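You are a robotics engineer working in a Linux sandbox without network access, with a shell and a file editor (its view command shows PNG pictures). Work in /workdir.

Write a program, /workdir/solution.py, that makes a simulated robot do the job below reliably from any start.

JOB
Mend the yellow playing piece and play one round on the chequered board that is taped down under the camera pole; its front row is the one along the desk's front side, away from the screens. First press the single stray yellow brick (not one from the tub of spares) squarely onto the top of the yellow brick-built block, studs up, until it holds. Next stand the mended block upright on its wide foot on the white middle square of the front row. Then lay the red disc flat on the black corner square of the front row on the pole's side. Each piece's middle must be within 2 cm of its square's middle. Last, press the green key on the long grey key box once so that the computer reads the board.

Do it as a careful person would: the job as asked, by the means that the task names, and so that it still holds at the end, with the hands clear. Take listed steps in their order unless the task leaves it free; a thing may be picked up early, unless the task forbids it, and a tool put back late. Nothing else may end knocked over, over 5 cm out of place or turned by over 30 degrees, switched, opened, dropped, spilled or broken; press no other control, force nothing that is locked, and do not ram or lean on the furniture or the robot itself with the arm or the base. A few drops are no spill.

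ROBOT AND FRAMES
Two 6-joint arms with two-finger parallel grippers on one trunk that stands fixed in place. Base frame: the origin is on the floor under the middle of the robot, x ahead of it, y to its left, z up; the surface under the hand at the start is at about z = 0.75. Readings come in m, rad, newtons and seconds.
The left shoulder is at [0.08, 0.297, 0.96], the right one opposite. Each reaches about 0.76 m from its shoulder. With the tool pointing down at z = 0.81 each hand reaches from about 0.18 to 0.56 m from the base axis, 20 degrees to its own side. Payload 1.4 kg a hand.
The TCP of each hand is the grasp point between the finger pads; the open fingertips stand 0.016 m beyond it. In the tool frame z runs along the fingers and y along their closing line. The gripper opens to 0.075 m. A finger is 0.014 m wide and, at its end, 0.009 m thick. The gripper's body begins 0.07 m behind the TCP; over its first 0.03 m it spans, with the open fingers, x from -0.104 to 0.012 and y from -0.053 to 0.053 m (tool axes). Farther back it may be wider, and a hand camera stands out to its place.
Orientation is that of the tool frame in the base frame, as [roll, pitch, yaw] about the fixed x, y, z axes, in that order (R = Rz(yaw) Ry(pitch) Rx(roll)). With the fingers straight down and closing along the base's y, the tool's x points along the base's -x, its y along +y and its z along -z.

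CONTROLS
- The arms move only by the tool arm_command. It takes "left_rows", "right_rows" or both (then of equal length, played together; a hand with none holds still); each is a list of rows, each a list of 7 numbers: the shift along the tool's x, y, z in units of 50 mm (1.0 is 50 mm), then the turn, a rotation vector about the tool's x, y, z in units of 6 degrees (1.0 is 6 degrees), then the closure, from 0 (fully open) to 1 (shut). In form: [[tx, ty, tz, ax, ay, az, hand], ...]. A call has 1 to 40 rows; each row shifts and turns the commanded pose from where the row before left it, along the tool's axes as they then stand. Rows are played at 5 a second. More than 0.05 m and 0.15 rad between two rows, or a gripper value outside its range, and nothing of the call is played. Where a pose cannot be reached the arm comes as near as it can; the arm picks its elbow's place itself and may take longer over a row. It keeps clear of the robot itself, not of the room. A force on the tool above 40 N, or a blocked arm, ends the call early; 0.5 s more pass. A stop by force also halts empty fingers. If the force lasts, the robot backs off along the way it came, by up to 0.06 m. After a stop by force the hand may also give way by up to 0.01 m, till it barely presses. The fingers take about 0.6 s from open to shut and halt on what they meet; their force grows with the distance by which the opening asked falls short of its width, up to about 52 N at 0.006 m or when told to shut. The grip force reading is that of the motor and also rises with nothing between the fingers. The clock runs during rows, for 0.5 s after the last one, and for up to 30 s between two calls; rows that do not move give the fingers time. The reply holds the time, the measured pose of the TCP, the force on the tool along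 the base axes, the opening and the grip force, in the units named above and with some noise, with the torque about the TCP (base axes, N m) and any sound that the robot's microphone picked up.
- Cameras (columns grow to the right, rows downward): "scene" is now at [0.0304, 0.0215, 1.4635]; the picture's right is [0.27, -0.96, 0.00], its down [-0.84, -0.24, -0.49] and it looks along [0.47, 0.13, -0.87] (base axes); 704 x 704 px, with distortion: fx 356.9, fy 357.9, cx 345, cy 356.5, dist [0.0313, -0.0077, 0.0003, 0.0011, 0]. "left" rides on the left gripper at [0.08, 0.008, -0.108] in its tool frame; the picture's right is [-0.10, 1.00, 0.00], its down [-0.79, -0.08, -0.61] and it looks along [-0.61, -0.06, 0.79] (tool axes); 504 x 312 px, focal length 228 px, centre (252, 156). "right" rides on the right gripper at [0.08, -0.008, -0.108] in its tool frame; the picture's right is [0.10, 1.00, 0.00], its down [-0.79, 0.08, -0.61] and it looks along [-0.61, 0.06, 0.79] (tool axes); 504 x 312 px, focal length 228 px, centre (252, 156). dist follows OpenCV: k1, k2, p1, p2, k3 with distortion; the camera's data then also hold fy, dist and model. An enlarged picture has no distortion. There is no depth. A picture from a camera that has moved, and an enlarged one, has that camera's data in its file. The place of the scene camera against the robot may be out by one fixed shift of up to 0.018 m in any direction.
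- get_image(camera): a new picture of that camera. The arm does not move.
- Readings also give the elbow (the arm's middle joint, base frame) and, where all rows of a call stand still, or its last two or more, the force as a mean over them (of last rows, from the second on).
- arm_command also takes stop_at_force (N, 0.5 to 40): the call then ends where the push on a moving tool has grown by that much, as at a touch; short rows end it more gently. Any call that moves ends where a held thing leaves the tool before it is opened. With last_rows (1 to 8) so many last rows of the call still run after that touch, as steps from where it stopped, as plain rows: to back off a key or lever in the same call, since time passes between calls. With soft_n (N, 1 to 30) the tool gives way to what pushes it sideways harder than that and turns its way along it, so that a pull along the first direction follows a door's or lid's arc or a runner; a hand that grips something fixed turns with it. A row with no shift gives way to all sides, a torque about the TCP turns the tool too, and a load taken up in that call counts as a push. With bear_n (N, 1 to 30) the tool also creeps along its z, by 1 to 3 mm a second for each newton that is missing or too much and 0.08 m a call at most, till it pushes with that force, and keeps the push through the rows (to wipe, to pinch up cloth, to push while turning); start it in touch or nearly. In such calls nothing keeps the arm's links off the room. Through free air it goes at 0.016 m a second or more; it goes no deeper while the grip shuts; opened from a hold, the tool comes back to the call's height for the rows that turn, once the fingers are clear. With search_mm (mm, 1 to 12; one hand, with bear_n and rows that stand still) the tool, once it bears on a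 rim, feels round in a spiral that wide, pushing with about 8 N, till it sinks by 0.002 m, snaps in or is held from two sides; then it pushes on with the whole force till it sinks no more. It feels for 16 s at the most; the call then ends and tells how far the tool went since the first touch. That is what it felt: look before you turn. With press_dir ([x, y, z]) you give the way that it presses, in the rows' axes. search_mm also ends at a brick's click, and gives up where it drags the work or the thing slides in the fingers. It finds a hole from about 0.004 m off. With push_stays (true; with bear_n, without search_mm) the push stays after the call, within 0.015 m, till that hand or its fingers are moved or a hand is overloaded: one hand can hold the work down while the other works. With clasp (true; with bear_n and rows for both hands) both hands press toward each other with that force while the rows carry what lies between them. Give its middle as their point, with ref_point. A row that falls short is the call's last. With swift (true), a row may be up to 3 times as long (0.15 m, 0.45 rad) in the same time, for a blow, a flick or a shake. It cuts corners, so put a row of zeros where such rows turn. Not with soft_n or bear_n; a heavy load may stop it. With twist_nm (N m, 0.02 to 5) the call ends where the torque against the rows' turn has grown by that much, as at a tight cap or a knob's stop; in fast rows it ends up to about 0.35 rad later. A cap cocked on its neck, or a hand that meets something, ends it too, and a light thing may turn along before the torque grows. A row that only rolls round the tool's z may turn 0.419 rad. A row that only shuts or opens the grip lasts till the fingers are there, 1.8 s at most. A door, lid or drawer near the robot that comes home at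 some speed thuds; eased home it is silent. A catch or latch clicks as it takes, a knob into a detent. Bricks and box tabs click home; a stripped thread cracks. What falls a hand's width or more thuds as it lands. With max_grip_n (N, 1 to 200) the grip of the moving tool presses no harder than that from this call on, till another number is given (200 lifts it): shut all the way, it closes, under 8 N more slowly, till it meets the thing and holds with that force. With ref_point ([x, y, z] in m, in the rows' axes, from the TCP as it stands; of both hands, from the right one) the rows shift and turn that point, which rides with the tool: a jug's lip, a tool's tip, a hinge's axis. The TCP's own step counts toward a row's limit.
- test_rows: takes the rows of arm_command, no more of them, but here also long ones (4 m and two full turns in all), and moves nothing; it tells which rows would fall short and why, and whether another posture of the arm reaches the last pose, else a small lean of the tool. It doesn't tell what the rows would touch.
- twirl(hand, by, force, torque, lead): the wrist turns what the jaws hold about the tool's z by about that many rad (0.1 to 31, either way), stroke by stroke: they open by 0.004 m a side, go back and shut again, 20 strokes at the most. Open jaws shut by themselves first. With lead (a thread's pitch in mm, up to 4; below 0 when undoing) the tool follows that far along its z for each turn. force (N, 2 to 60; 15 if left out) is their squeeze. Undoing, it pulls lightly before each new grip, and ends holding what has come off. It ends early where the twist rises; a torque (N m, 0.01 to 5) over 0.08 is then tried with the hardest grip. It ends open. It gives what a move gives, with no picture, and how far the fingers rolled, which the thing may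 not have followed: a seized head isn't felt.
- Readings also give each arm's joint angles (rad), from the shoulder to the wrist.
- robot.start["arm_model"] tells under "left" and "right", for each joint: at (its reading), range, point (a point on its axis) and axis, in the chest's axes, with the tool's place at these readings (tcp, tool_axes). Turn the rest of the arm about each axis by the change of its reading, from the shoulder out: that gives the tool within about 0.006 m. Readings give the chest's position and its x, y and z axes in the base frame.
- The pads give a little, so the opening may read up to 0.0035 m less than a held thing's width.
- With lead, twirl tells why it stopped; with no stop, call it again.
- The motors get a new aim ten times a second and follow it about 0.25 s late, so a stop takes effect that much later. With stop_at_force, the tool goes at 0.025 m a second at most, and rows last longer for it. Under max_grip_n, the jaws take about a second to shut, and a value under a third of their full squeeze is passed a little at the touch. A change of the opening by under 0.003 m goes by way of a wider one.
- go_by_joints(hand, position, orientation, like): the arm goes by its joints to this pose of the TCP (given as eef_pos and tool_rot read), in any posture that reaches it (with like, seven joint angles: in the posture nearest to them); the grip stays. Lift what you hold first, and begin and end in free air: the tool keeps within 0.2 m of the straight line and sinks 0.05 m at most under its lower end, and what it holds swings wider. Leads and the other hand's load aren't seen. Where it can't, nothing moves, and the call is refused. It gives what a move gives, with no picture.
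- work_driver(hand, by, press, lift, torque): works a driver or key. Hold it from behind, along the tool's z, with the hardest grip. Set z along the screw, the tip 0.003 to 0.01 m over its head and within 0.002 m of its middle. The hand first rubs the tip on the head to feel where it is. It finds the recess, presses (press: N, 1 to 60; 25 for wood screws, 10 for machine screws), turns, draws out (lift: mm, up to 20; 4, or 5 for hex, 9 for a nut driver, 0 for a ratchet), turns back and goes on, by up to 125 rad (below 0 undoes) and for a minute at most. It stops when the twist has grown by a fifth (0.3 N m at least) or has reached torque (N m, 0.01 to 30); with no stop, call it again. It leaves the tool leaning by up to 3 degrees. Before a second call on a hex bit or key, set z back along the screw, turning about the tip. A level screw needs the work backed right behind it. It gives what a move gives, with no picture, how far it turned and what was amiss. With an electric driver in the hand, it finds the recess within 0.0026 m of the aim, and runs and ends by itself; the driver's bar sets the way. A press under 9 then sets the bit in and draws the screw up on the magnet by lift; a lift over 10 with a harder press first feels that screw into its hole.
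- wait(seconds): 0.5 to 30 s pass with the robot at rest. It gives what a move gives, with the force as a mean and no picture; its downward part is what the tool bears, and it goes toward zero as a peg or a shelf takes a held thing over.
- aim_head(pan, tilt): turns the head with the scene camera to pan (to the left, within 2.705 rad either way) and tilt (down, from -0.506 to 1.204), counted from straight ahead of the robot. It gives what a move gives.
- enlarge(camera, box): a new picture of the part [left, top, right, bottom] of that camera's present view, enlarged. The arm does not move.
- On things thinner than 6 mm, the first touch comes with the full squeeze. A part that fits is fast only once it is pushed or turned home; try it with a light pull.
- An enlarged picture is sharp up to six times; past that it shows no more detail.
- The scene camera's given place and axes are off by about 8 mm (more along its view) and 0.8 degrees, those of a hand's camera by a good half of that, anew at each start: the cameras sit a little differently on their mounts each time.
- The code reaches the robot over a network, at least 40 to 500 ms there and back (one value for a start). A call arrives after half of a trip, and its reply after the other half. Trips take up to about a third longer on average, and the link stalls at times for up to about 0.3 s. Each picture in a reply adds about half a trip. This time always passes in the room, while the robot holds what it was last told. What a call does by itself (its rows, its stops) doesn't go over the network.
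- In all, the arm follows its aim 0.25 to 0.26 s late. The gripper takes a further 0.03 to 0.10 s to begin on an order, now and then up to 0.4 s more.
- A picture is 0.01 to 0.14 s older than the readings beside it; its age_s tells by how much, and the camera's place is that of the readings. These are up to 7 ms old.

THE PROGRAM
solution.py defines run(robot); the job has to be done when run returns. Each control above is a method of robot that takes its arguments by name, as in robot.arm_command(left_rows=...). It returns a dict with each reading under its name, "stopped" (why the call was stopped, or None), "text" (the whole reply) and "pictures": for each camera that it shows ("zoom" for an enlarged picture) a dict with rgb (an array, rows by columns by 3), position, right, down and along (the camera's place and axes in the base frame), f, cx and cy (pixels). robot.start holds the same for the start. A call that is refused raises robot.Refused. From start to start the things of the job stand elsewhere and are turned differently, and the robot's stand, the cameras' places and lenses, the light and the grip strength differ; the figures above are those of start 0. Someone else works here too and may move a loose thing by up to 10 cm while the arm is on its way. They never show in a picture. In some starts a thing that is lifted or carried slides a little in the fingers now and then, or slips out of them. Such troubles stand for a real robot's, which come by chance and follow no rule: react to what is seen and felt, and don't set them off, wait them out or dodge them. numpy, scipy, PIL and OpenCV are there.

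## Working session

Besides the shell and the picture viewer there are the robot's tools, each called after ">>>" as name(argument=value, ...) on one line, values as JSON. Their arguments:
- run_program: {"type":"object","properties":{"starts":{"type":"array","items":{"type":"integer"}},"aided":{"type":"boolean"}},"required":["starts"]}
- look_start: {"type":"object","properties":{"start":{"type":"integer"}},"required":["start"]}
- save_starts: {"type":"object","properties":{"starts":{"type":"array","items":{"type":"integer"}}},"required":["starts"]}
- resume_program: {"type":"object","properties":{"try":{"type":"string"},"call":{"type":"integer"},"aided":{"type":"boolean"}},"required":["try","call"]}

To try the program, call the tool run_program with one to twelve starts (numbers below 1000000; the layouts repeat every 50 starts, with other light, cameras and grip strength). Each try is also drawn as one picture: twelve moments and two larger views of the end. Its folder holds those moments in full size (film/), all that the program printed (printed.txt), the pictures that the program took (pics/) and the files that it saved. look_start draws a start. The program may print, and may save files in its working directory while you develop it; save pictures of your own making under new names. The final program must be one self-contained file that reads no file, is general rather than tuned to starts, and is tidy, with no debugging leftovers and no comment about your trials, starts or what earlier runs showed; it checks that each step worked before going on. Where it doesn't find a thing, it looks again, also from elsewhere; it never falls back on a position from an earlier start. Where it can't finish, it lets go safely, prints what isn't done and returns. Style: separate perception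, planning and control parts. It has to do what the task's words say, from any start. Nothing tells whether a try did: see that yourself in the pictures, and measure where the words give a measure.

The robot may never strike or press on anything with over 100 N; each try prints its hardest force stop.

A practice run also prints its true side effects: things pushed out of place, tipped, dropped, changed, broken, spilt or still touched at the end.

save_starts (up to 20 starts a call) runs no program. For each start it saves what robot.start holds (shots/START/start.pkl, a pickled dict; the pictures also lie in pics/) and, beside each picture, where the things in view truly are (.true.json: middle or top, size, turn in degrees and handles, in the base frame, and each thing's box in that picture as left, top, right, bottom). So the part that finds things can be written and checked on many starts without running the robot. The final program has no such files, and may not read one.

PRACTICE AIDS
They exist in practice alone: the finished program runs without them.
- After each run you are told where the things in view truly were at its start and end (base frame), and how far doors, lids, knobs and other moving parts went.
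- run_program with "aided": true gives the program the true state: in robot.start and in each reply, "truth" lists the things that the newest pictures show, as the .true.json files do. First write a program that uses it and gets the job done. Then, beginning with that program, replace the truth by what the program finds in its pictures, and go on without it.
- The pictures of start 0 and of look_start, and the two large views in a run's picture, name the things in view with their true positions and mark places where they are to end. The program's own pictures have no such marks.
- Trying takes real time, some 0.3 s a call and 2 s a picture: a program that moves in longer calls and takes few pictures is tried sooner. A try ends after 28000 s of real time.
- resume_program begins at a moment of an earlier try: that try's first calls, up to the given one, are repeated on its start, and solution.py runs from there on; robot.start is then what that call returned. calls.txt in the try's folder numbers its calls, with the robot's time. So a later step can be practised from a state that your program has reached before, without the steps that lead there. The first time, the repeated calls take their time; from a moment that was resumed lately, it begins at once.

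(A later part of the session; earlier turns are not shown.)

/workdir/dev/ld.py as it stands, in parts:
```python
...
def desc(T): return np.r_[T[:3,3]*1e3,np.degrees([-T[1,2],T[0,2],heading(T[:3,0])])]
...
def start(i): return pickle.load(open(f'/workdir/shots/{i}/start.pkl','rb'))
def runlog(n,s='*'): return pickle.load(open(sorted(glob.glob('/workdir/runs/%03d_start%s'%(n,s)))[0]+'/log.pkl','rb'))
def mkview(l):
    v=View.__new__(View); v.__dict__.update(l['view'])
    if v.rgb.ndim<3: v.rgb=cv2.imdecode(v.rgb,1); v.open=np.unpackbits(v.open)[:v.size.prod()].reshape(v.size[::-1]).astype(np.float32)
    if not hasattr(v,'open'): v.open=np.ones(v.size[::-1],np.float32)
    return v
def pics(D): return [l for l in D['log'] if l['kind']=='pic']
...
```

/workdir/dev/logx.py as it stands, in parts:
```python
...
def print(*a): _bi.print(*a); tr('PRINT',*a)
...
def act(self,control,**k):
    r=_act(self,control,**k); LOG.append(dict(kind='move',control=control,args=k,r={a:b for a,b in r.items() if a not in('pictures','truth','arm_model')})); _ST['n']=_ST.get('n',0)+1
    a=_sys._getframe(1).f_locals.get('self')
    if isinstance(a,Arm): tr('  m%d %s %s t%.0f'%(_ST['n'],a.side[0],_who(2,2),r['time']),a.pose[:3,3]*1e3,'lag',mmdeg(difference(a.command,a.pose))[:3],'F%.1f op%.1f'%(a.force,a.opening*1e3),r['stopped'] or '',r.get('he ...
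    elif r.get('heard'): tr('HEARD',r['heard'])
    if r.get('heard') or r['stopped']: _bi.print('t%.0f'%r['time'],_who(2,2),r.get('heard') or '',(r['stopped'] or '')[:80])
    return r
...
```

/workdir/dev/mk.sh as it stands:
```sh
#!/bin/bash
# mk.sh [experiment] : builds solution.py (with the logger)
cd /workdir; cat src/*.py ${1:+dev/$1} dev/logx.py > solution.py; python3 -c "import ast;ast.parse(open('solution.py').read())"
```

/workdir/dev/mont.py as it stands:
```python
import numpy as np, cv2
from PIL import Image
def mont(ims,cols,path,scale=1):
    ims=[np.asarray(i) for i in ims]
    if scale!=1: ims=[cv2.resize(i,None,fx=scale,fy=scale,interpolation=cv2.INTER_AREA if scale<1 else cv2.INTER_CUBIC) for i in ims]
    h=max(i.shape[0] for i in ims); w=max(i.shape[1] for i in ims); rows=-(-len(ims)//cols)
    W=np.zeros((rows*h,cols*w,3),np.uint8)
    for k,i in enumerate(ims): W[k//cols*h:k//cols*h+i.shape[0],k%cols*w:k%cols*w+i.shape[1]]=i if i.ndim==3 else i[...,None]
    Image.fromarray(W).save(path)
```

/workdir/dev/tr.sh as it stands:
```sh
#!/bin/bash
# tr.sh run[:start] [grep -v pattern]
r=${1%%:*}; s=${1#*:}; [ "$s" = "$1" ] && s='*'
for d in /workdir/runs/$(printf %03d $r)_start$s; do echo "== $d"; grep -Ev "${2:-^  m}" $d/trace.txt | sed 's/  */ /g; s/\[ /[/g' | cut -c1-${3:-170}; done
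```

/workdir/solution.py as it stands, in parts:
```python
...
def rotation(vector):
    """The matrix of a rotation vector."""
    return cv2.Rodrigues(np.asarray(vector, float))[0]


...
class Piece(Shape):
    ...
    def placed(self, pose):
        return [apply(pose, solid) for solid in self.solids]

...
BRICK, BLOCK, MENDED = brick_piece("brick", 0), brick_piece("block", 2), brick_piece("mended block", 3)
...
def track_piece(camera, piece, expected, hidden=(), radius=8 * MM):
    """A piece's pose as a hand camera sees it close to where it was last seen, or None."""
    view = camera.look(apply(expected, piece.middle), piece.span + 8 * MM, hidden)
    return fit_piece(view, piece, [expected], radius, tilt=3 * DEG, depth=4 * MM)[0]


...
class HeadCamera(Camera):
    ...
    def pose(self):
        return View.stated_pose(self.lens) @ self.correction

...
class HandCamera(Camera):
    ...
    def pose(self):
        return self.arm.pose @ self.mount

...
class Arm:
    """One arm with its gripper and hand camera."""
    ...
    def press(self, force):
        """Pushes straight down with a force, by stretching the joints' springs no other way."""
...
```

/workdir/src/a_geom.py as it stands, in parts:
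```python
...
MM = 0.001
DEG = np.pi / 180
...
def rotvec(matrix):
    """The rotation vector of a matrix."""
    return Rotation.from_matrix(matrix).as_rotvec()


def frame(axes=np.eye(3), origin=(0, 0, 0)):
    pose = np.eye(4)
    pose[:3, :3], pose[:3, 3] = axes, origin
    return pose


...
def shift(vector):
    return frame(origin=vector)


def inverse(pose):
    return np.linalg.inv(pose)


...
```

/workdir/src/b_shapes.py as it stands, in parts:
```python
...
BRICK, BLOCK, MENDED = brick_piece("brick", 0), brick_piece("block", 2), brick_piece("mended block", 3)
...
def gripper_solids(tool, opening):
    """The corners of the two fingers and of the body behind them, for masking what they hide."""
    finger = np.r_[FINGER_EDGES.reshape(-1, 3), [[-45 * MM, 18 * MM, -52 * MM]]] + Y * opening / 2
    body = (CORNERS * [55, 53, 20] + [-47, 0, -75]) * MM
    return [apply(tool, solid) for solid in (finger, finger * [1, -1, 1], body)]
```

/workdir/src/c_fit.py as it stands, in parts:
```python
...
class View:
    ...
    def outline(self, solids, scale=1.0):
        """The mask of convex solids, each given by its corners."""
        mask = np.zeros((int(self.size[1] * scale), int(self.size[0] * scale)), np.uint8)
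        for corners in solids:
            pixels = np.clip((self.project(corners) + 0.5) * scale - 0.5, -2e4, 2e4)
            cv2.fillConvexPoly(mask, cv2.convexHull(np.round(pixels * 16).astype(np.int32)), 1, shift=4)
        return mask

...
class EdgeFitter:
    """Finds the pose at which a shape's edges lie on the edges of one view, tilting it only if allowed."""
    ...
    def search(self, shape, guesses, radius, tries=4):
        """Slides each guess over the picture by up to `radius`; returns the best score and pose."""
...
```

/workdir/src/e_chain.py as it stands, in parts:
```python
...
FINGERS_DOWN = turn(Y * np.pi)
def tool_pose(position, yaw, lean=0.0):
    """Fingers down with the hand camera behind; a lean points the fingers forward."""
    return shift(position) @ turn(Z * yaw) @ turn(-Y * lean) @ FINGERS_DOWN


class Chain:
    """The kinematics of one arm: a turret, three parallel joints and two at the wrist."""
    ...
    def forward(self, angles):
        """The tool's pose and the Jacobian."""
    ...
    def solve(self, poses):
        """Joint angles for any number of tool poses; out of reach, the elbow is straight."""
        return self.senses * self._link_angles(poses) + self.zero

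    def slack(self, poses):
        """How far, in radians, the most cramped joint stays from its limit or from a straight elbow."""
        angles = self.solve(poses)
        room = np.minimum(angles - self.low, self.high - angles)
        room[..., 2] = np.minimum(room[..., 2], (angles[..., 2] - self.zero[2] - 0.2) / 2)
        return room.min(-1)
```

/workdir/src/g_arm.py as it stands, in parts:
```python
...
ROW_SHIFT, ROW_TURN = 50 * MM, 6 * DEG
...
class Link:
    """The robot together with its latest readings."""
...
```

```bash
cd /workdir; dev/tr.sh 16:0 xxx 150 | sed -n 330,350p; cat > dev/t10.py <<'E'
exec(open('/workdir/dev/ld.py').read())
D=runlog(16,0)
for l in D['log']:
    if l['kind']=='move' and 403<l['r']['time']<409: print(l['r']['text'][:900].replace('\n',' | ')); print()
E
python3 dev/t10.py
```

```text
 m294 l run_in<pick_up t408 [246.7 16.6 822.6] lag [-2.2 -8.9 -118.7] F-0.3 op63.4 
 p96 track_piece e70 o0.96 up1.0 DISC 0.90 [245.4 12.7 752.6 -4.3 0.5 12.2]
 m296 l rise<pick_up t409 [246.7 16.6 822.6] lag [-2.2 -8.9 -172.9] F-0.1 op63.4 
 p97 track_piece e70 o0.96 up1.0 DISC 0.90 [245.5 12.7 752.6 -4.1 0.7 13.9]
 m298 l rise<pick_up t410 [246.7 16.7 822.6] lag [-2.2 -9. -226.9] F-0.5 op63.4 
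 m299 l set_opening<pick_up t413 [246.4 17.3 821.4] lag [-1.9 -9.6 -225.7] F-0.9 op0.0 
PRINT Could not lay the disc on its square: the fingers missed the disc
 m300 l rise<recover t415 [246.7 17. 878.3] lag [-2.2 -9.3 -222.6] F-2.3 op0.0 
 m301 l travel<park t421 [359.6 185.8 1026.7] lag [-27.4 127.8 -135.3] F-2.2 op0.0 
 m302 l travel<park t422 [360.8 188.5 1027.1] lag [-100.8 191.5 -57.1] F-0.4 op0.0 
 p99 find_pieces BRICK NONE ['0.51', '0.58', '0.49', '0.52']
 p99 find_pieces BLOCK NONE ['0.54', '0.42', '0.45', '0.48']
 p99 find_pieces e218 o0.91 up1.0 MENDED 0.65 [489.4 166.7 743.1 -0. -0. 165.6]
 p100 find_pieces e72 o0.96 up1.0 DISC 0.90 [259.2 28.6 756.6 -0. -0. 0.1]
find_pieces mended block [483.1 164.3 753. 0. 0. 165.6]; disc [261.3 28.9 750. -0. 0. 0.1]
plan_transfer left m1.18 w49 lean0 goal [486.8 98.2 753. -0. 0. -150.2]
 m308 l travel<pick_up t437 [107.2 106.3 908.9] lag [206.9 11.4 -51.2] F1.3 op63.0 
 m309 l travel<pick_up t440 [17.7 136.9 881. ] lag [243.6 -108. -55. ] F2.4 op63.0 
PRINT Could not lay the disc on its square: the disc is not where it was
 m311 l travel<park t448 [317.4 151.7 998.7] lag [-16.3 176.1 -60.4] F-2.2 op63.0 
 m312 l travel<park t452 [362.9 200.1 1030.3] lag [-102.9 179.9 -60.3] F-3.5 op63.0 
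time: 404.0 | left_eef_pos: [0.2625, 0.031, 0.8272] | left_tool_rot: [3.135, 0.002, 0.805] | left_wrist_force: [-0.1, 0.2, 1.4] | left_mean force: [0.04, 0.9, 1.44] | left_moment: [0.05, -0.03, 0.08] | left_opening: 0.0634 | left_gripper_force: 0.1 | left_joint angles: [1.051, 0.429, 0.0, 1.934, 0.771, 1.571, -1.286] | left_elbow: [0.1253, 0.1879, 1.1994] | right_eef_pos: [0.2598, -0.3794, 0.9703] | right_tool_rot: [-3.14, -0.002, 2.765] | right_wrist_force: [0.5, -0.1, -0.8] | right_mean force: [0.02, -0.24, 0.25] | right_moment: [0.0, -0.01, -0.01] | right_opening: 0.0749 | right_gripper_force: 0.1 | right_joint angles: [-0.377, -0.047, 0.0, 1.911, 1.279, 1.573, 0.0] | right_elbow: [0.0653, -0.3019, 1.2273] | left joints allow a turn about the tool's z of: [0.698, -3.491] | chest position: [-0.0001, -0.0003, 0.96] | chest axes: [[1.0, 0.0, 0.0], [0.0, 1.0, 0.0], [0.0, 0.0, 1.0]] | head pan, tilt: [0.002, 1.002]

time: 405.4 | left_eef_pos: [0.2459, 0.0179, 0.8228] | left_tool_rot: [3.121, 0.056, 0.838] | left_wrist_force: [1.9, -4.1, -1.2] | left_mean force: [2.34, -3.6, -1.14] | left_moment: [0.08, 0.0, -0.03] | left_opening: 0.0634 | left_gripper_force: 0.1 | left_joint angles: [1.087, 0.426, 0.0, 1.951, 0.726, 1.525, -1.215] | left_elbow: [0.1202, 0.1857, 1.1994] | right_eef_pos: [0.2598, -0.3794, 0.9703] | right_tool_rot: [-3.14, -0.002, 2.765] | right_wrist_force: [0.1, -0.2, -0.2] | right_mean force: [-0.23, -0.16, -0.05] | right_moment: [-0.01, 0.02, 0.01] | right_opening: 0.0749 | right_gripper_force: 0.0 | right_joint angles: [-0.377, -0.047, 0.0, 1.911, 1.279, 1.573, 0.0] | right_elbow: [0.0653, -0.3019, 1.2273] | left joints allow a turn about the tool's z of: [0.175, -3.491] | chest position: [-0.0001, -0.0003, 0.96] | chest axes: [[1.0, 0.0, 0.0], [0.0, 1.0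, 0.0], [0.0, 0.0, 1.0]] | head pan, tilt: [0.002, 1.002]

time: 406.2 | left_eef_pos: [0.2468, 0.0166, 0.8226] | left_tool_rot: [3.113, 0.059, 0.838] | left_wrist_force: [1.7, -3.0, -0.4] | left_moment: [0.02, -0.02, -0.06] | left_opening: 0.0634 | left_gripper_force: 0.1 | left_joint angles: [1.087, 0.426, 0.0, 1.951, 0.717, 1.525, -1.216] | left_elbow: [0.1202, 0.1857, 1.1994] | left hand out of reach, approached as far as the arm can: row 1 (row 1: the arm would meet the robot's body; short by 0.012 m and 0.0 rad) | right_eef_pos: [0.2598, -0.3794, 0.9703] | right_tool_rot: [-3.14, -0.002, 2.765] | right_wrist_force: [-0.6, -0.1, -0.4] | right_moment: [-0.03, 0.02, 0.01] | right_opening: 0.0749 | right_gripper_force: 0.0 | right_joint angles: [-0.377, -0.047, 0.0, 1.911, 1.279, 1.573, 0.0] | right_elbow: [0.0653, -0.3019, 1.2273] | left joints allow a turn about the tool's z of: [0.0, -3.491] | chest position: [-0.0001, -0.0003, 0.96] | chest axes: [[1.0, 0.0, 0.0], [0.0, 1.0, 0.0

time: 407.0 | left_eef_pos: [0.2468, 0.0166, 0.8226] | left_tool_rot: [3.113, 0.059, 0.838] | left_wrist_force: [1.7, -3.0, -1.5] | left_moment: [0.07, -0.01, -0.06] | left_opening: 0.0634 | left_gripper_force: 0.1 | left_joint angles: [1.087, 0.426, 0.0, 1.951, 0.717, 1.525, -1.215] | left_elbow: [0.1202, 0.1857, 1.1994] | left hand out of reach, approached as far as the arm can: row 1 (row 1: the arm would meet the robot's body; short by 0.013 m and 0.017 rad) | right_eef_pos: [0.2598, -0.3794, 0.9703] | right_tool_rot: [-3.14, -0.002, 2.765] | right_wrist_force: [0.9, 1.0, 0.5] | right_moment: [-0.01, -0.01, -0.01] | right_opening: 0.0749 | right_gripper_force: 0.1 | right_joint angles: [-0.377, -0.047, 0.0, 1.911, 1.279, 1.573, 0.0] | right_elbow: [0.0653, -0.3019, 1.2273] | left joints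 allow a turn about the tool's z of: [0.0, -3.491] | chest position: [-0.0001, -0.0003, 0.96] | chest axes: [[1.0, 0.0, 0.0], [0.0, 1.0, 0.

time: 407.7 | left_eef_pos: [0.2467, 0.0166, 0.8226] | left_tool_rot: [3.113, 0.059, 0.838] | left_wrist_force: [1.8, -3.5, -0.3] | left_moment: [0.07, -0.01, -0.03] | left_opening: 0.0634 | left_gripper_force: 0.1 | left_joint angles: [1.087, 0.426, 0.0, 1.951, 0.717, 1.525, -1.215] | left_elbow: [0.1202, 0.1857, 1.1994] | left hand out of reach, approached as far as the arm can: row 1 (row 1: the arm would meet the robot's body; short by 0.013 m and 0.017 rad) | right_eef_pos: [0.2598, -0.3794, 0.9703] | right_tool_rot: [-3.14, -0.002, 2.765] | right_wrist_force: [0.8, -0.3, 0.1] | right_moment: [0.04, 0.01, -0.03] | right_opening: 0.0749 | right_gripper_force: 0.0 | right_joint angles: [-0.377, -0.047, 0.0, 1.911, 1.279, 1.573, 0.0] | right_elbow: [0.0653, -0.3019, 1.2273] | left joints allow a turn about the tool's z of: [0.0, -3.491] | chest position: [-0.0001, -0.0003, 0.96] | chest axes: [[1.0, 0.0, 0.0], [0.0, 1.0, 0.0

time: 408.7 | left_eef_pos: [0.2467, 0.0166, 0.8226] | left_tool_rot: [3.113, 0.059, 0.838] | left_wrist_force: [0.6, -2.1, -0.1] | left_moment: [0.04, 0.01, -0.03] | left_opening: 0.0634 | left_gripper_force: 0.1 | left_joint angles: [1.087, 0.426, 0.0, 1.951, 0.717, 1.525, -1.215] | left_elbow: [0.1202, 0.1857, 1.1994] | left hand out of reach, approached as far as the arm can: row 1 (row 1: the arm would meet the robot's body; short by 0.005 m and 0.0 rad) | right_eef_pos: [0.2598, -0.3794, 0.9703] | right_tool_rot: [-3.14, -0.002, 2.765] | right_wrist_force: [1.1, -0.3, 0.6] | right_moment: [-0.01, -0.01, -0.03] | right_opening: 0.0749 | right_gripper_force: 0.1 | right_joint angles: [-0.377, -0.047, 0.0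, 1.911, 1.279, 1.573, 0.0] | right_elbow: [0.0653, -0.3019, 1.2273] | left joints allow a turn about the tool's z of: [0.0, -3.491] | chest position: [-0.0001, -0.0003, 0.96] | chest axes: [[1.0, 0.0, 0.0], [0.0, 1.0, 0.0]
```

View /workdir/start0/pics/000_scene.png

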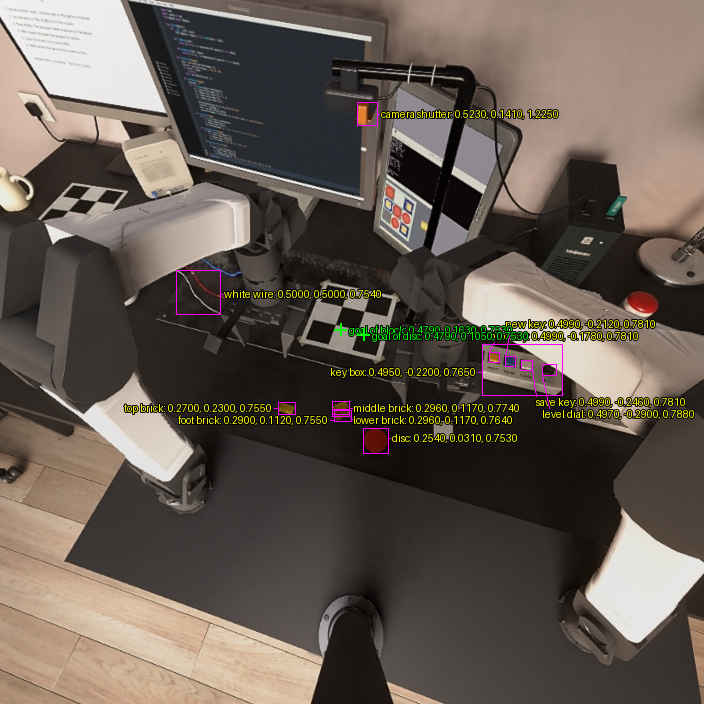

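```bash
cd /workdir; cat > dev/x5.py <<'E'
def run(robot):
    import pickle
    link=Link(robot); out=[]
    for side,sg in (('left',1),('right',-1)):
      chain=Chain(robot.start,side)
      now=frame(Rotation.from_euler("xyz", robot.start[side+"_tool_rot"]).as_matrix(), robot.start[side+"_eef_pos"])
      for z in (0.766,0.83,0.93) if side=='left' else (0.766,):
        for y in (-0.1,-0.03,0.04,0.11,0.18,0.25,0.32):
          for yaw in range(-180,180,30):
            g=tool_pose([0.36,sg*y,z],yaw*DEG)
            if chain.slack(g[None])[0]<0.02: continue
            a,b=chain.solve(now),chain.solve(g)
            P=[chain.forward(a+(b-a)*s)[0] for s in np.linspace(0,1,9)[1:-1]]+[g]+[shift(-X*0.007*k)@g for k in range(1,32)]
            rows=[];c=now
            for p in P:
                st=inverse(c)@p; rows.append([*(st[:3,3]/ROW_SHIFT),*(rotvec(st[:3,:3])/ROW_TURN),0.2]); c=p
            try: r=robot.test_rows(**{side+'_rows':np.array(rows).tolist()})
            except Exception as e: r={'text':'EXC '+str(e)}
            out.append((side,y*sg,z,yaw,P,{k:v for k,v in r.items() if k!='pictures'}))
    pickle.dump(out,open('tests.pkl','wb')); print(len(out)); print(out[0][-1]); 
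E
dev/mk.sh x5.py
```

```text
(no output)
```

>>> run_program(starts=[0])

```text
start 0: the program ran to its end; ended at 13 s after 210 calls; force stops 0; side effects: none; picture: runs/017_start0/film.png
truly, at the start (base frame, m): middle brick middle [0.296, 0.117, 0.774], turned 129.0 degrees; block middle [0.302, 0.122, 0.755], turned 129.0 degrees; front centre square top [0.479, 0.163, 0.753], turned -90.0 degrees; disc middle [0.254, 0.031, 0.753], turned -83.0 degrees; front right square top [0.479, 0.105, 0.753], turned -90.0 degrees; read key middle [0.499, -0.144, 0.782], slid to -0.0 (shut 0.0, open 0.002); top brick middle [0.27, 0.23, 0.755], turned -90.0 degrees; lower brick middle [0.296, 0.117, 0.764], turned 129.0 degrees; foot brick middle [0.29, 0.112, 0.755], turned 129.0 degrees; hint key middle [0.499, -0.178, 0.781], slid to -0.0 (shut 0.0, open 0.002); new key middle [0.499, -0.212, 0.781], slid to -0.0 (shut 0.0, open 0.002); key box middle [0.495, -0.22, 0.765], turned -90.0 degrees; save key middle [0.499, -0.246, 0.781], slid to -0.0 (shut 0.0, open 0.002); level dial middle [0.497, -0.29, 0.788], turned to 0.0 degrees (shut 0.0, open 70.0); white wire middle [0.5, 0.5, 0.754]; camera shutter middle [0.523, 0.141, 1.225], slid to 0.022 (shut 0.0, open 0.022)
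truly, at the end (base frame, m): middle brick middle [0.296, 0.117, 0.774], turned 129.0 degrees; block middle [0.302, 0.122, 0.755], turned 129.0 degrees; front centre square top [0.479, 0.163, 0.753], turned -90.0 degrees; disc middle [0.254, 0.031, 0.753], turned -83.0 degrees; front right square top [0.479, 0.105, 0.753], turned -90.0 degrees; read key middle [0.499, -0.144, 0.782], slid to -0.0 (shut 0.0, open 0.002); top brick middle [0.27, 0.23, 0.755], turned -90.0 degrees; lower brick middle [0.296, 0.117, 0.764], turned 129.0 degrees; foot brick middle [0.29, 0.112, 0.755], turned 129.0 degrees; hint key middle [0.499, -0.178, 0.781], slid to -0.0 (shut 0.0, open 0.002); new key middle [0.499, -0.212, 0.781], slid to -0.0 (shut 0.0, open 0.002); key box middle [0.495, -0.22, 0.765], turned -90.0 degrees; save key middle [0.499, -0.246, 0.781], slid to -0.0 (shut 0.0, open 0.002); level dial middle [0.497, -0.29, 0.788], turned to 0.0 degrees (shut 0.0, open 70.0); white wire middle [0.5, 0.5, 0.754]; camera shutter middle [0.523, 0.141, 1.225], slid to 0.022 (shut 0.0, open 0.022)
truly, parts that move: read key slides from 0 (shut) to 2 (open) mm: -0 at the start, -0 to -0 on the way, -0 at the end; hint key slides from 0 (shut) to 2 (open) mm: -0 at the start, -0 to -0 on the way, -0 at the end; new key slides from 0 (shut) to 2 (open) mm: -0 at the start, -0 to -0 on the way, -0 at the end; save key slides from 0 (shut) to 2 (open) mm: -0 at the start, -0 to -0 on the way, -0 at the end; level dial turns from 0 (shut) to 70 (open) degrees: 0 at the start, 0 to 0 on the way, 0 at the end; camera shutter slides from 0 (shut) to 22 (open) mm: 22 at the start, 22 to 22 on the way, 22 at the end
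210
{'stopped': None, 'text': 'left hand would fall short: row 4, 5, 6, 7, 8, 9, 10, 11, 12, 13, 14, 15, 16, 17, 18, 19, 20, 21, 22, 23, 24, 25, 26, 27, 28, 29, 30, 31, 32, 33, 34, 35, 36, 37, 38, 39 (row 4: the arm would meet the other arm; short by 0.042 m and 0.262 rad; no clear posture reaches the last pose from here)', 'left hand would fall short': 'row 4, 5, 6, 7, 8, 9, 10, 11, 12, 13, 14, 15, 16, 17, 18, 19, 20, 21, 22, 23, 24, 25, 26, 27, 28, 29, 30, 31, 32, 33, 34, 35, 36, 37, 38, 39 (row 4: the arm would meet the other arm; short by 0.042 m and 0.262 rad; no clear posture reaches the last pose from here)'}
```

```bash
cd /workdir; sed -i 's/    link=Link(robot); out=\[\]/    job=Job(robot); job.park(); out=[]/; s/      now=frame.*/      now=job.arms[side].command/' dev/x5.py; sed -i 's/; print(out\[0\]\[-1\]); //' dev/x5.py; dev/mk.sh x5.py
cat > dev/t11.py <<'E'
exec(open('/workdir/dev/ld.py').read())
import re
O=pickle.load(open(glob.glob('/workdir/runs/%03d_start*/tests.pkl'%int(sys.argv[1]))[0],'rb'))
tab={}
for side,y,z,yaw,P,r in O:
    m=re.search(r'\(row (\d+): ([^;]*);',r['text'])
    tab.setdefault((side,z,y),[]).append('%d:%s'%(yaw,'ok' if not m else ('%.0f%s'%(P[int(m[1])-1][0,3]*1e3,{"the arm would meet the robot's body":'B'}.get(m[2],'['+m[2][-14:]+']')) if int(m[1])>8 else 'way[%s]'%m[2][-10:])))
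for k,v in tab.items(): print(k,' '.join(v))
E
```

```text
(no output)
```

>>> run_program(starts=[0])

```text
start 0: the program ran to its end; ended at 24 s after 212 calls; force stops 0; side effects: none; picture: runs/018_start0/film.png
truly, at the start (base frame, m): middle brick middle [0.296, 0.117, 0.774], turned 129.0 degrees; block middle [0.302, 0.122, 0.755], turned 129.0 degrees; front centre square top [0.479, 0.163, 0.753], turned -90.0 degrees; disc middle [0.254, 0.031, 0.753], turned -83.0 degrees; front right square top [0.479, 0.105, 0.753], turned -90.0 degrees; read key middle [0.499, -0.144, 0.782], slid to -0.0 (shut 0.0, open 0.002); top brick middle [0.27, 0.23, 0.755], turned -90.0 degrees; lower brick middle [0.296, 0.117, 0.764], turned 129.0 degrees; foot brick middle [0.29, 0.112, 0.755], turned 129.0 degrees; hint key middle [0.499, -0.178, 0.781], slid to -0.0 (shut 0.0, open 0.002); new key middle [0.499, -0.212, 0.781], slid to -0.0 (shut 0.0, open 0.002); key box middle [0.495, -0.22, 0.765], turned -90.0 degrees; save key middle [0.499, -0.246, 0.781], slid to -0.0 (shut 0.0, open 0.002); level dial middle [0.497, -0.29, 0.788], turned to 0.0 degrees (shut 0.0, open 70.0); white wire middle [0.5, 0.5, 0.754]; camera shutter middle [0.523, 0.141, 1.225], slid to 0.022 (shut 0.0, open 0.022)
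truly, at the end (base frame, m): middle brick middle [0.296, 0.117, 0.774], turned 129.0 degrees; block middle [0.302, 0.122, 0.755], turned 129.0 degrees; front centre square top [0.479, 0.163, 0.753], turned -90.0 degrees; disc middle [0.254, 0.031, 0.753], turned -83.0 degrees; front right square top [0.479, 0.105, 0.753], turned -90.0 degrees; read key middle [0.499, -0.144, 0.782], slid to -0.0 (shut 0.0, open 0.002); top brick middle [0.27, 0.23, 0.755], turned -90.0 degrees; level dial middle [0.497, -0.29, 0.788], turned to 0.0 degrees (shut 0.0, open 70.0); save key middle [0.499, -0.246, 0.781], slid to -0.0 (shut 0.0, open 0.002); lower brick middle [0.296, 0.117, 0.764], turned 129.0 degrees; foot brick middle [0.29, 0.112, 0.755], turned 129.0 degrees; white wire middle [0.5, 0.5, 0.754]; new key middle [0.499, -0.212, 0.781], slid to -0.0 (shut 0.0, open 0.002); piece tray middle [0.525, -0.435, 0.761], turned -90.0 degrees; key box middle [0.495, -0.22, 0.765], turned -90.0 degrees; hint key middle [0.499, -0.178, 0.781], slid to -0.0 (shut 0.0, open 0.002)
truly, parts that move: read key slides from 0 (shut) to 2 (open) mm: -0 at the start, -0 to -0 on the way, -0 at the end; hint key slides from 0 (shut) to 2 (open) mm: -0 at the start, -0 to -0 on the way, -0 at the end; new key slides from 0 (shut) to 2 (open) mm: -0 at the start, -0 to -0 on the way, -0 at the end; save key slides from 0 (shut) to 2 (open) mm: -0 at the start, -0 to -0 on the way, -0 at the end; level dial turns from 0 (shut) to 70 (open) degrees: 0 at the start, 0 to 0 on the way, 0 at the end; camera shutter slides from 0 (shut) to 22 (open) mm: 22 at the start, 22 to 22 on the way, 22 at the end
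210
```

```bash
cd /workdir; python3 dev/t11.py 18
```

```text
('left', 0.766, -0.1) -150:269B -120:262B 0:171B 30:199B 60:255[ the shoulder)]
('left', 0.766, -0.03) -150:269B -120:262B -90:220B -60:220B -30:199B 0:171B 30:199B 60:220B
('left', 0.766, 0.04) -150:269B -120:262B -90:220B -60:220B -30:199B 0:171B 30:199B 60:220B
('left', 0.766, 0.11) -150:276B -120:262B -90:220B -60:220B -30:199B 0:171B 30:199B 60:220B 90:325[ the shoulder)]
('left', 0.766, 0.18) -120:262B -90:220B -60:220B -30:199B 0:171B 30:199B 60:220B 90:220B
('left', 0.766, 0.25) -120:262B -90:220B -60:220B -30:199B 0:192B 30:199B 60:220B 90:220B
('left', 0.766, 0.32) -120:262B -90:220B -60:220B -30:199B 0:199B 30:199B 60:220B 90:220B 120:262B
('left', 0.83, -0.1) -150:227B -120:234B 30:192B 60:255[ the shoulder)]
('left', 0.83, -0.03) -150:227B -120:234B -90:213B -60:213B -30:192B 0:164B 30:192B 60:213[ the shoulder)]
('left', 0.83, 0.04) -150:227B -120:234B -90:213B -60:213B -30:192B 0:164B 30:192B 60:213B
('left', 0.83, 0.11) -150:227B -120:234B -90:213B -60:213B -30:192B 0:164B 30:192B 60:213B 90:325[ the shoulder)]
('left', 0.83, 0.18) -120:234B -90:213B -60:213B -30:192B 0:164B 30:192B 60:213B 90:213B
('left', 0.83, 0.25) -120:234B -90:213B -60:213B -30:206B 0:213B 30:192B 60:213B 90:213B
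('left', 0.83, 0.32) -120:234B -90:213B -60:213B -30:192B 0:220B 30:213B 60:213B 90:213B 120:234B
('left', 0.93, -0.03) -150:ok -120:ok 30:ok 60:213[ the shoulder)]
('left', 0.93, 0.04) -150:ok -120:ok -90:ok -60:ok -30:ok 0:ok 30:ok 60:171[ the shoulder)]
('left', 0.93, 0.11) -150:ok -120:ok -90:ok -60:ok -30:ok 0:ok 30:ok 60:ok 90:325[ the shoulder)]
('left', 0.93, 0.18) -120:ok -90:ok -60:ok -30:ok 0:ok 30:ok 60:ok 90:192[ the shoulder)]
('left', 0.93, 0.25) -120:178B -90:171B -60:ok -30:164B 0:ok 30:157B 60:178B 90:185B
('left', 0.93, 0.32) -120:213B -90:185B -60:178B -30:157B 0:171B 30:164B 60:164B 90:185B 120:192B
('right', 0.766, 0.1) -60:255[ the shoulder)] -30:199B 0:171B 120:262B 150:269B
('right', 0.766, 0.03) -60:220B -30:199B 0:171B 30:199B 60:220B 90:220B 120:262B 150:276B
('right', 0.766, -0.04) -60:220B -30:199B 0:171B 30:199B 60:220B 90:220B 120:262B 150:276B
('right', 0.766, -0.11) -90:318[ the shoulder)] -60:220B -30:199B 0:171B 30:199B 60:220B 90:220B 120:262B 150:276B
('right', 0.766, -0.18) -90:220B -60:220B -30:199B 0:171B 30:199B 60:220B 90:220B 120:262B
('right', 0.766, -0.25) -90:220B -60:220B -30:199B 0:192B 30:199B 60:220B 90:220B 120:262B
('right', 0.766, -0.32) -120:262B -90:220B -60:220B -30:199B 0:199B 30:199B 60:220B 90:220B 120:262B
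```

```bash
cd /workdir; python3 dev/w.py 16:0 35,40,47,74 2 1.5 n; cat > dev/t12.py <<'E'
exec(open('/workdir/dev/ld.py').read())
D=runlog(16,0); P=pics(D)
for i,j in ((35,33),(40,38),(47,45),(67,65),(74,72)):
    l=P[i]; v=mkview(l); blk=l['fits'][0][1]; hold=inverse(P[j]['tool'])@P[j]['fits'][-1][1]
    v2=mkview(l); v2.open=1-cv2.dilate(v2.outline(gripper_solids(l['tool'],l['opening'])),np.ones((7,7),np.uint8)).astype(np.float32)
    s,b=EdgeFitter(v2).search(BRICK,[l['tool']@hold],2*MM)
    print(i,'%.2f'%s,'rel(hold)',desc(inverse(blk)@l['tool']@hold),'rel(fit)',desc(inverse(blk)@b),'tool',desc(l['tool']@FINGERS_DOWN))
for l in D['log']:
    if l['kind']=='move' and (107<l['r']['time']<118 or 158<l['r']['time']<171 or 298<l['r']['time']<309):
        r=l['r']; T=frame(Rotation.from_euler("xyz", r["left_tool_rot"]).as_matrix(), r["left_eef_pos"])
        print(r['time'],desc(T@FINGERS_DOWN),np.array(r.get('left_mean force')),np.array(r['left_moment'])*1e3,r.get('heard',''))
E
python3 dev/t12.py
```

```text
35 0.73 rel(hold) [-0.1 -0.3 29.   0.6  0.8 -1.5] rel(fit) [-0.1  0.1 29.5  1.3  0.8 -1.5] tool [289.1 107.4 799.1  -4.6   0.6  39.7]
40 0.75 rel(hold) [-0.5 -0.8 28.9 -0.9 -0.1 -1. ] rel(fit) [-0.5 -0.4 29.4 -0.   0.1 -1. ] tool [287.9 105.7 799.4  -3.8  -0.1  40.1]
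47 0.77 rel(hold) [-0.4 -0.2 29.3  0.4  0.5 -1. ] rel(fit) [-0.2  0.3 29.9  1.4 -0.2 -0.5] tool [287.1 105.7 799.2  -4.7   0.8  40. ]
67 0.73 rel(hold) [-0.  -1.3 28.4 -1.9  0.5 -0.3] rel(fit) [-0.1 -0.9 29.  -1.5  1.  -0.6] tool [284.3 102.6 800.5  -2.6  -1.4  40.1]
74 0.76 rel(hold) [-0.2 -0.4 29.2  0.4  0.8 -0.9] rel(fit) [-0.2  0.2 29.6  1.9  0.6 -0.8] tool [279.9 103.8 799.9  -4.2   0.3  40.3]
107.7 [289.1 107.4 799.1  -4.6   0.6  39.7] [-1.5  1.4  5.2] [110.  10.  10.] 
109.7 [289.  107.3 797.   -4.4   0.7  40.1] [-1.2  0.9  6.5] [110.  20. -20.] 
111.2 [288.9 107.2 796.3  -4.3   0.8  40.1] [-1.2  1.   9.2] [100. -20. -20.] 
112.8 [288.8 107.5 796.   -4.3   0.8  40.1] [ 0.4 -0.  10.7] [100.  10.   0.] 
114.1 [288.5 107.2 795.5  -4.2   0.9  40.1] [ 0.6  0.1 13.9] [100.  70. -10.] 
115.3 [288.3 107.2 795.2  -4.2   0.9  40.1] [ 1.2 -0.3 15.5] [100.  60. -50.] 
117.1 [288.1 105.9 797.5  -4.7   1.1  40.1] [-0.1  0.4  4.1] [ 90.   0. -40.] 
159.1 [287.1 105.7 799.2  -4.7   0.8  40. ] [0.3 0.6 5.1] [130.  70. -30.] 
161.1 [286.4 105.8 797.   -4.5   1.   40.3] [0.6 0.3 6.4] [140.  10. -30.] 
162.7 [286.4 106.1 796.5  -4.4   1.1  40.3] [0.  0.3 8.5] [110.  10. -20.] 
164.0 [286.6 106.3 796.   -4.3   1.2  40.3] [-0.8  0.9 10.9] [ 90. -10. -10.] 
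165.4 [286.5 106.4 795.6  -4.3   1.2  40.3] [ 0.1 -0.2 13.9] [120.  50.   0.] 
166.7 [285.9 106.5 795.1  -4.3   1.3  40.3] [ 1.2 -0.4 17.2] [150.  80. -50.] 
167.9 [286.  106.9 794.9  -4.2   1.3  40.4] [-1.6  0.9 16.9] [110.  60. -10.] 
169.3 [285.4 106.3 794.7  -4.1   1.4  40.3] [ 1.   0.4 18.3] [ 80.  80. -50.] 
298.7 [279.9 103.8 799.9  -4.2   0.3  40.3] [-1.1  1.3  4.5] [100.  60.   0.] 
300.7 [279.7 103.8 798.4  -4.2   0.3  40.4] [0.2 1.1 6.2] [110.  90. -20.] 
302.2 [279.3 104.4 797.6  -4.    0.4  40.4] [-2.3  1.8  9.2] [110.  10. -10.] 
303.8 [279.3 104.7 797.2  -3.9   0.4  40.4] [-0.5  0.6 11.7] [100.  30. -20.] 
304.9 [279.  104.5 797.1  -3.9   0.4  40.4] [-0.2  1.1 12. ] [ 90.  50. -50.] 
306.1 [279.4 104.6 797.7  -3.9   0.3  40.5] [ 2.4 -0.3 14.2] [190.  60. -40.] snap
307.7 [279.6 103.3 799.2  -4.3   0.4  40.4] [0.7 0.5 3.9] [140. -20. -50.] 
```

View /workdir/dev/m1.png

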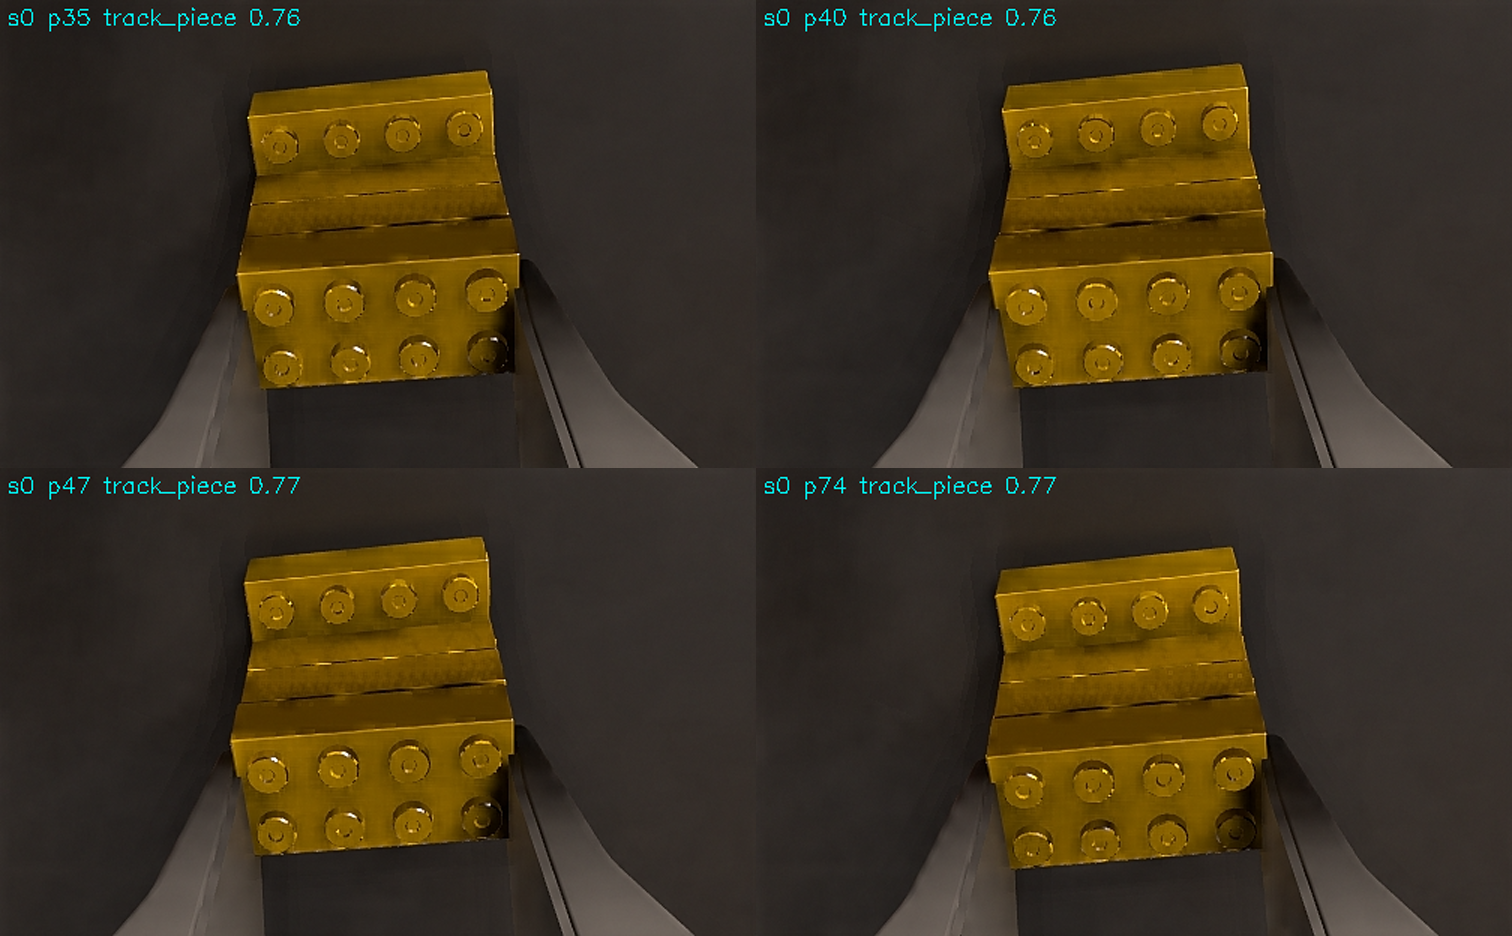

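```bash
cd /workdir; sed -n 80,85p runs/016_start0/calls.txt | cut -c1-150; grep -h -i -o "heard[^|]\{0,60\}" runs/0*/printed.txt runs/0*/calls.txt 2>/dev/null | sort | uniq -c | head; cat > dev/rs.py <<'E'
# resume helper: restore(robot, run, start, time) -> link, arm, log pics
def restore(robot,n,s,t,side='left'):
    import pickle,glob,types
    D=pickle.load(open(glob.glob('/workdir/runs/%03d_start%s'%(n,s))[0]+'/log.pkl','rb'))
    class R:
        start=D['start']
        def __getattr__(self,k): return getattr(robot,k)
    link=Link(R()); arm=Arm(link,side)
    for l in D['log']:
        if l['kind']=='move' and l['r']['time']<=t+0.01 and side+'_rows' in l['args']:
            for row in l['args'][side+'_rows']:
                arm.command=arm.command@frame(rotation(np.array(row[3:6])*ROW_TURN),np.array(row[:3])*ROW_SHIFT); arm.closure=row[6]
    link.act('wait',seconds=0.5)
    return link,arm,[l for l in D['log'] if l['kind']=='pic']
E
cat > dev/x6.py <<'E'
def run(robot):
    link,arm,P=restore(robot,16,0,107.7); arm.free_force=2.2
    hold=inverse(P[33]['tool'])@P[33]['fits'][-1][1]; block=P[35]['fits'][0][1]
    for f in np.arange(5,33,2.0):
        arm.press(f); r=link.readings
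        print('%.0f'%f,desc(arm.pose@FINGERS_DOWN),np.array(r['left_mean force']),r.get('heard',''))
        if f in(9,15,21,27) or r.get('heard'): track_piece(arm.camera,BLOCK,block,BRICK.placed(arm.pose@hold))
E
cat > dev/mk.sh <<'E'
#!/bin/bash
# mk.sh [experiment] : builds solution.py (with the logger)
cd /workdir; cat src/*.py ${1:+dev/rs.py dev/$1} dev/logx.py > solution.py; python3 -c "import ast;ast.parse(open('solution.py').read())"
E
dev/mk.sh x6.py
```

```text
80 104.8 s enlarge
81 105.3 s enlarge
82 107.7 s arm_command
83 107.7 s enlarge
84 109.7 s arm_command
85 111.2 s arm_command
      2 heard', 'pop')]
      1 heard', 'pop, snap')]
      1 heard: pop, snap
```

>>> resume_program(try="runs/016_start0", call=82)

```text
start 0: the program ran to its end; ended at 136 s after 25 calls; force stops 0; side effects: block/middle is still touched; block/cap is still touched; picture: runs/019_start0/film.png
truly, at the start (base frame, m): middle brick middle [0.296, 0.117, 0.774], turned 129.0 degrees; block middle [0.302, 0.122, 0.755], turned 129.0 degrees; front centre square top [0.479, 0.163, 0.753], turned -90.0 degrees; disc middle [0.254, 0.031, 0.753], turned -83.0 degrees; front right square top [0.479, 0.105, 0.753], turned -90.0 degrees; read key middle [0.499, -0.144, 0.782], slid to -0.0 (shut 0.0, open 0.002); top brick middle [0.27, 0.23, 0.755], turned -90.0 degrees; lower brick middle [0.296, 0.117, 0.764], turned 129.0 degrees; foot brick middle [0.29, 0.112, 0.755], turned 129.0 degrees; hint key middle [0.499, -0.178, 0.781], slid to -0.0 (shut 0.0, open 0.002); new key middle [0.499, -0.212, 0.781], slid to -0.0 (shut 0.0, open 0.002); key box middle [0.495, -0.22, 0.765], turned -90.0 degrees; save key middle [0.499, -0.246, 0.781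], slid to -0.0 (shut 0.0, open 0.002); level dial middle [0.497, -0.29, 0.788], turned to 0.0 degrees (shut 0.0, open 70.0); white wire middle [0.5, 0.5, 0.754]; camera shutter middle [0.523, 0.141, 1.225], slid to 0.022 (shut 0.0, open 0.022)
truly, at the end (base frame, m): middle brick middle [0.285, 0.115, 0.773], turned 131.0 degrees; block middle [0.291, 0.12, 0.754], turned 131.0 degrees; front centre square top [0.479, 0.163, 0.753], turned -90.0 degrees; disc middle [0.254, 0.031, 0.753], turned -83.0 degrees; front right square top [0.479, 0.105, 0.753], turned -90.0 degrees; read key middle [0.499, -0.144, 0.782], slid to -0.0 (shut 0.0, open 0.002); top brick middle [0.287, 0.114, 0.781], turned -50.0 degrees; lower brick middle [0.285, 0.115, 0.764], turned 131.0 degrees; foot brick middle [0.279, 0.11, 0.754], turned 131.0 degrees; level dial middle [0.497, -0.29, 0.788], turned to 0.0 degrees (shut 0.0, open 70.0); save key middle [0.499, -0.246, 0.781], slid to -0.0 (shut 0.0, open 0.002); new key middle [0.499, -0.212, 0.781], slid to -0.0 (shut 0.0, open 0.002); piece tray middle [0.525, -0.435, 0.761], turned -90.0 degrees; key box middle [0.495, -0.22, 0.765], turned -90.0 degrees; hint key middle [0.499, -0.178, 0.781], slid to -0.0 (shut 0.0, open 0.002); kitchen scale middle [0.52, -0.62, 0.759], turned -90.0 degrees
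truly, parts that move: read key slides from 0 (shut) to 2 (open) mm: -0 at the start, -0 to -0 on the way, -0 at the end; hint key slides from 0 (shut) to 2 (open) mm: -0 at the start, -0 to -0 on the way, -0 at the end; new key slides from 0 (shut) to 2 (open) mm: -0 at the start, -0 to -0 on the way, -0 at the end; save key slides from 0 (shut) to 2 (open) mm: -0 at the start, -0 to -0 on the way, -0 at the end; level dial turns from 0 (shut) to 70 (open) degrees: 0 at the start, 0 to 0 on the way, 0 at the end; camera shutter slides from 0 (shut) to 22 (open) mm: 22 at the start, 22 to 22 on the way, 22 at the end
5 [289.1 106.9 796.8  -4.5   0.9  40.1] [-0.9  0.3  6.9] 
7 [288.4 106.4 796.5  -4.4   0.9  40. ] [ 1.6 -0.3  9.1] 
9 [288.5 107.3 796.2  -4.3   1.   40.1] [-0.8  0.2 11.3] 
11 [288.1 107.1 795.9  -4.3   1.   40.1] [-0.3  0.6 12.9] 
13 [288.6 107.5 795.4  -4.2   1.   40.1] [ 0.1  0.2 16.4] 
15 [288.1 107.  795.2  -4.2   1.   40.1] [ 0.7 -0.3 16.8] 
17 [287.7 107.9 794.2  -4.    1.5  40.3] [-0.1  0.5 20. ] 
t124 press<run pop 
19 [287.1 107.5 793.9  -4.    1.6  40.3] [-1.1  0.8 20.7] pop
21 [286.8 107.4 793.6  -3.9   1.8  40.4] [ 0.  -0.1 23. ] 
23 [286.  108.2 792.8  -3.7   2.   40.4] [ 0.5 -0.3 25.1] 
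25 [284.4 108.4 791.8  -3.5   2.3  40.6] [ 0.4  0.9 26.8] 
27 [283.5 110.1 788.8  -3.2   2.8  40.7] [-0.4  0.1 28.9] 
29 [283.5 109.8 788.2  -3.1   2.8  40.6] [ 1.7 -0.8 31. ] 
31 [283.9 110.  787.7  -2.9   3.   40.7] [ 1.2 -1.  33.9]
```

```bash
cd /workdir; python3 dev/w.py 19:0 "" 3 1.0 n; dev/tr.sh 19:0
```

```text
== /workdir/runs/019_start0
calibrate_mount [73. 3.8 -101.6]
PRINT 5 [289.1 106.9 796.8 -4.5 0.9 40.1] [-0.9 0.3 6.9] 
PRINT 7 [288.4 106.4 796.5 -4.4 0.9 40. ] [1.6 -0.3 9.1] 
PRINT 9 [288.5 107.3 796.2 -4.3 1. 40.1] [-0.8 0.2 11.3] 
 p0 track_piece e226 o0.95 up1.0 BLOCK 0.76 [287.5 104.8 749.3 -1.8 -1.6 132.1]
PRINT 11 [288.1 107.1 795.9 -4.3 1. 40.1] [-0.3 0.6 12.9] 
PRINT 13 [288.6 107.5 795.4 -4.2 1. 40.1] [0.1 0.2 16.4] 
PRINT 15 [288.1 107. 795.2 -4.2 1. 40.1] [0.7 -0.3 16.8] 
 p1 track_piece e230 o0.94 up1.0 BLOCK 0.76 [287. 104.5 748.5 -1.7 -1.6 132.1]
PRINT 17 [287.7 107.9 794.2 -4. 1.5 40.3] [-0.1 0.5 20. ] 
PRINT 19 [287.1 107.5 793.9 -4. 1.6 40.3] [-1.1 0.8 20.7] pop
 p2 track_piece e223 o0.95 up1.0 BLOCK 0.76 [286.2 105.1 747.8 -1.6 -2.3 132.1]
PRINT 21 [286.8 107.4 793.6 -3.9 1.8 40.4] [0. -0.1 23. ] 
 p3 track_piece e217 o0.93 up1.0 BLOCK 0.74 [285.7 104.8 747.6 -2. -2.3 132. ]
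PRINT 23 [286. 108.2 792.8 -3.7 2. 40.4] [0.5 -0.3 25.1] 
PRINT 25 [284.4 108.4 791.8 -3.5 2.3 40.6] [0.4 0.9 26.8] 
PRINT 27 [283.5 110.1 788.8 -3.2 2.8 40.7] [-0.4 0.1 28.9] 
 p4 track_piece e227 o0.95 up1.0 BLOCK 0.77 [280.7 108.1 742.9 -1.2 -0.9 132.2]
PRINT 29 [283.5 109.8 788.2 -3.1 2.8 40.6] [1.7 -0.8 31. ] 
PRINT 31 [283.9 110. 787.7 -2.9 3. 40.7] [1.2 -1. 33.9] 
cpu 3
```

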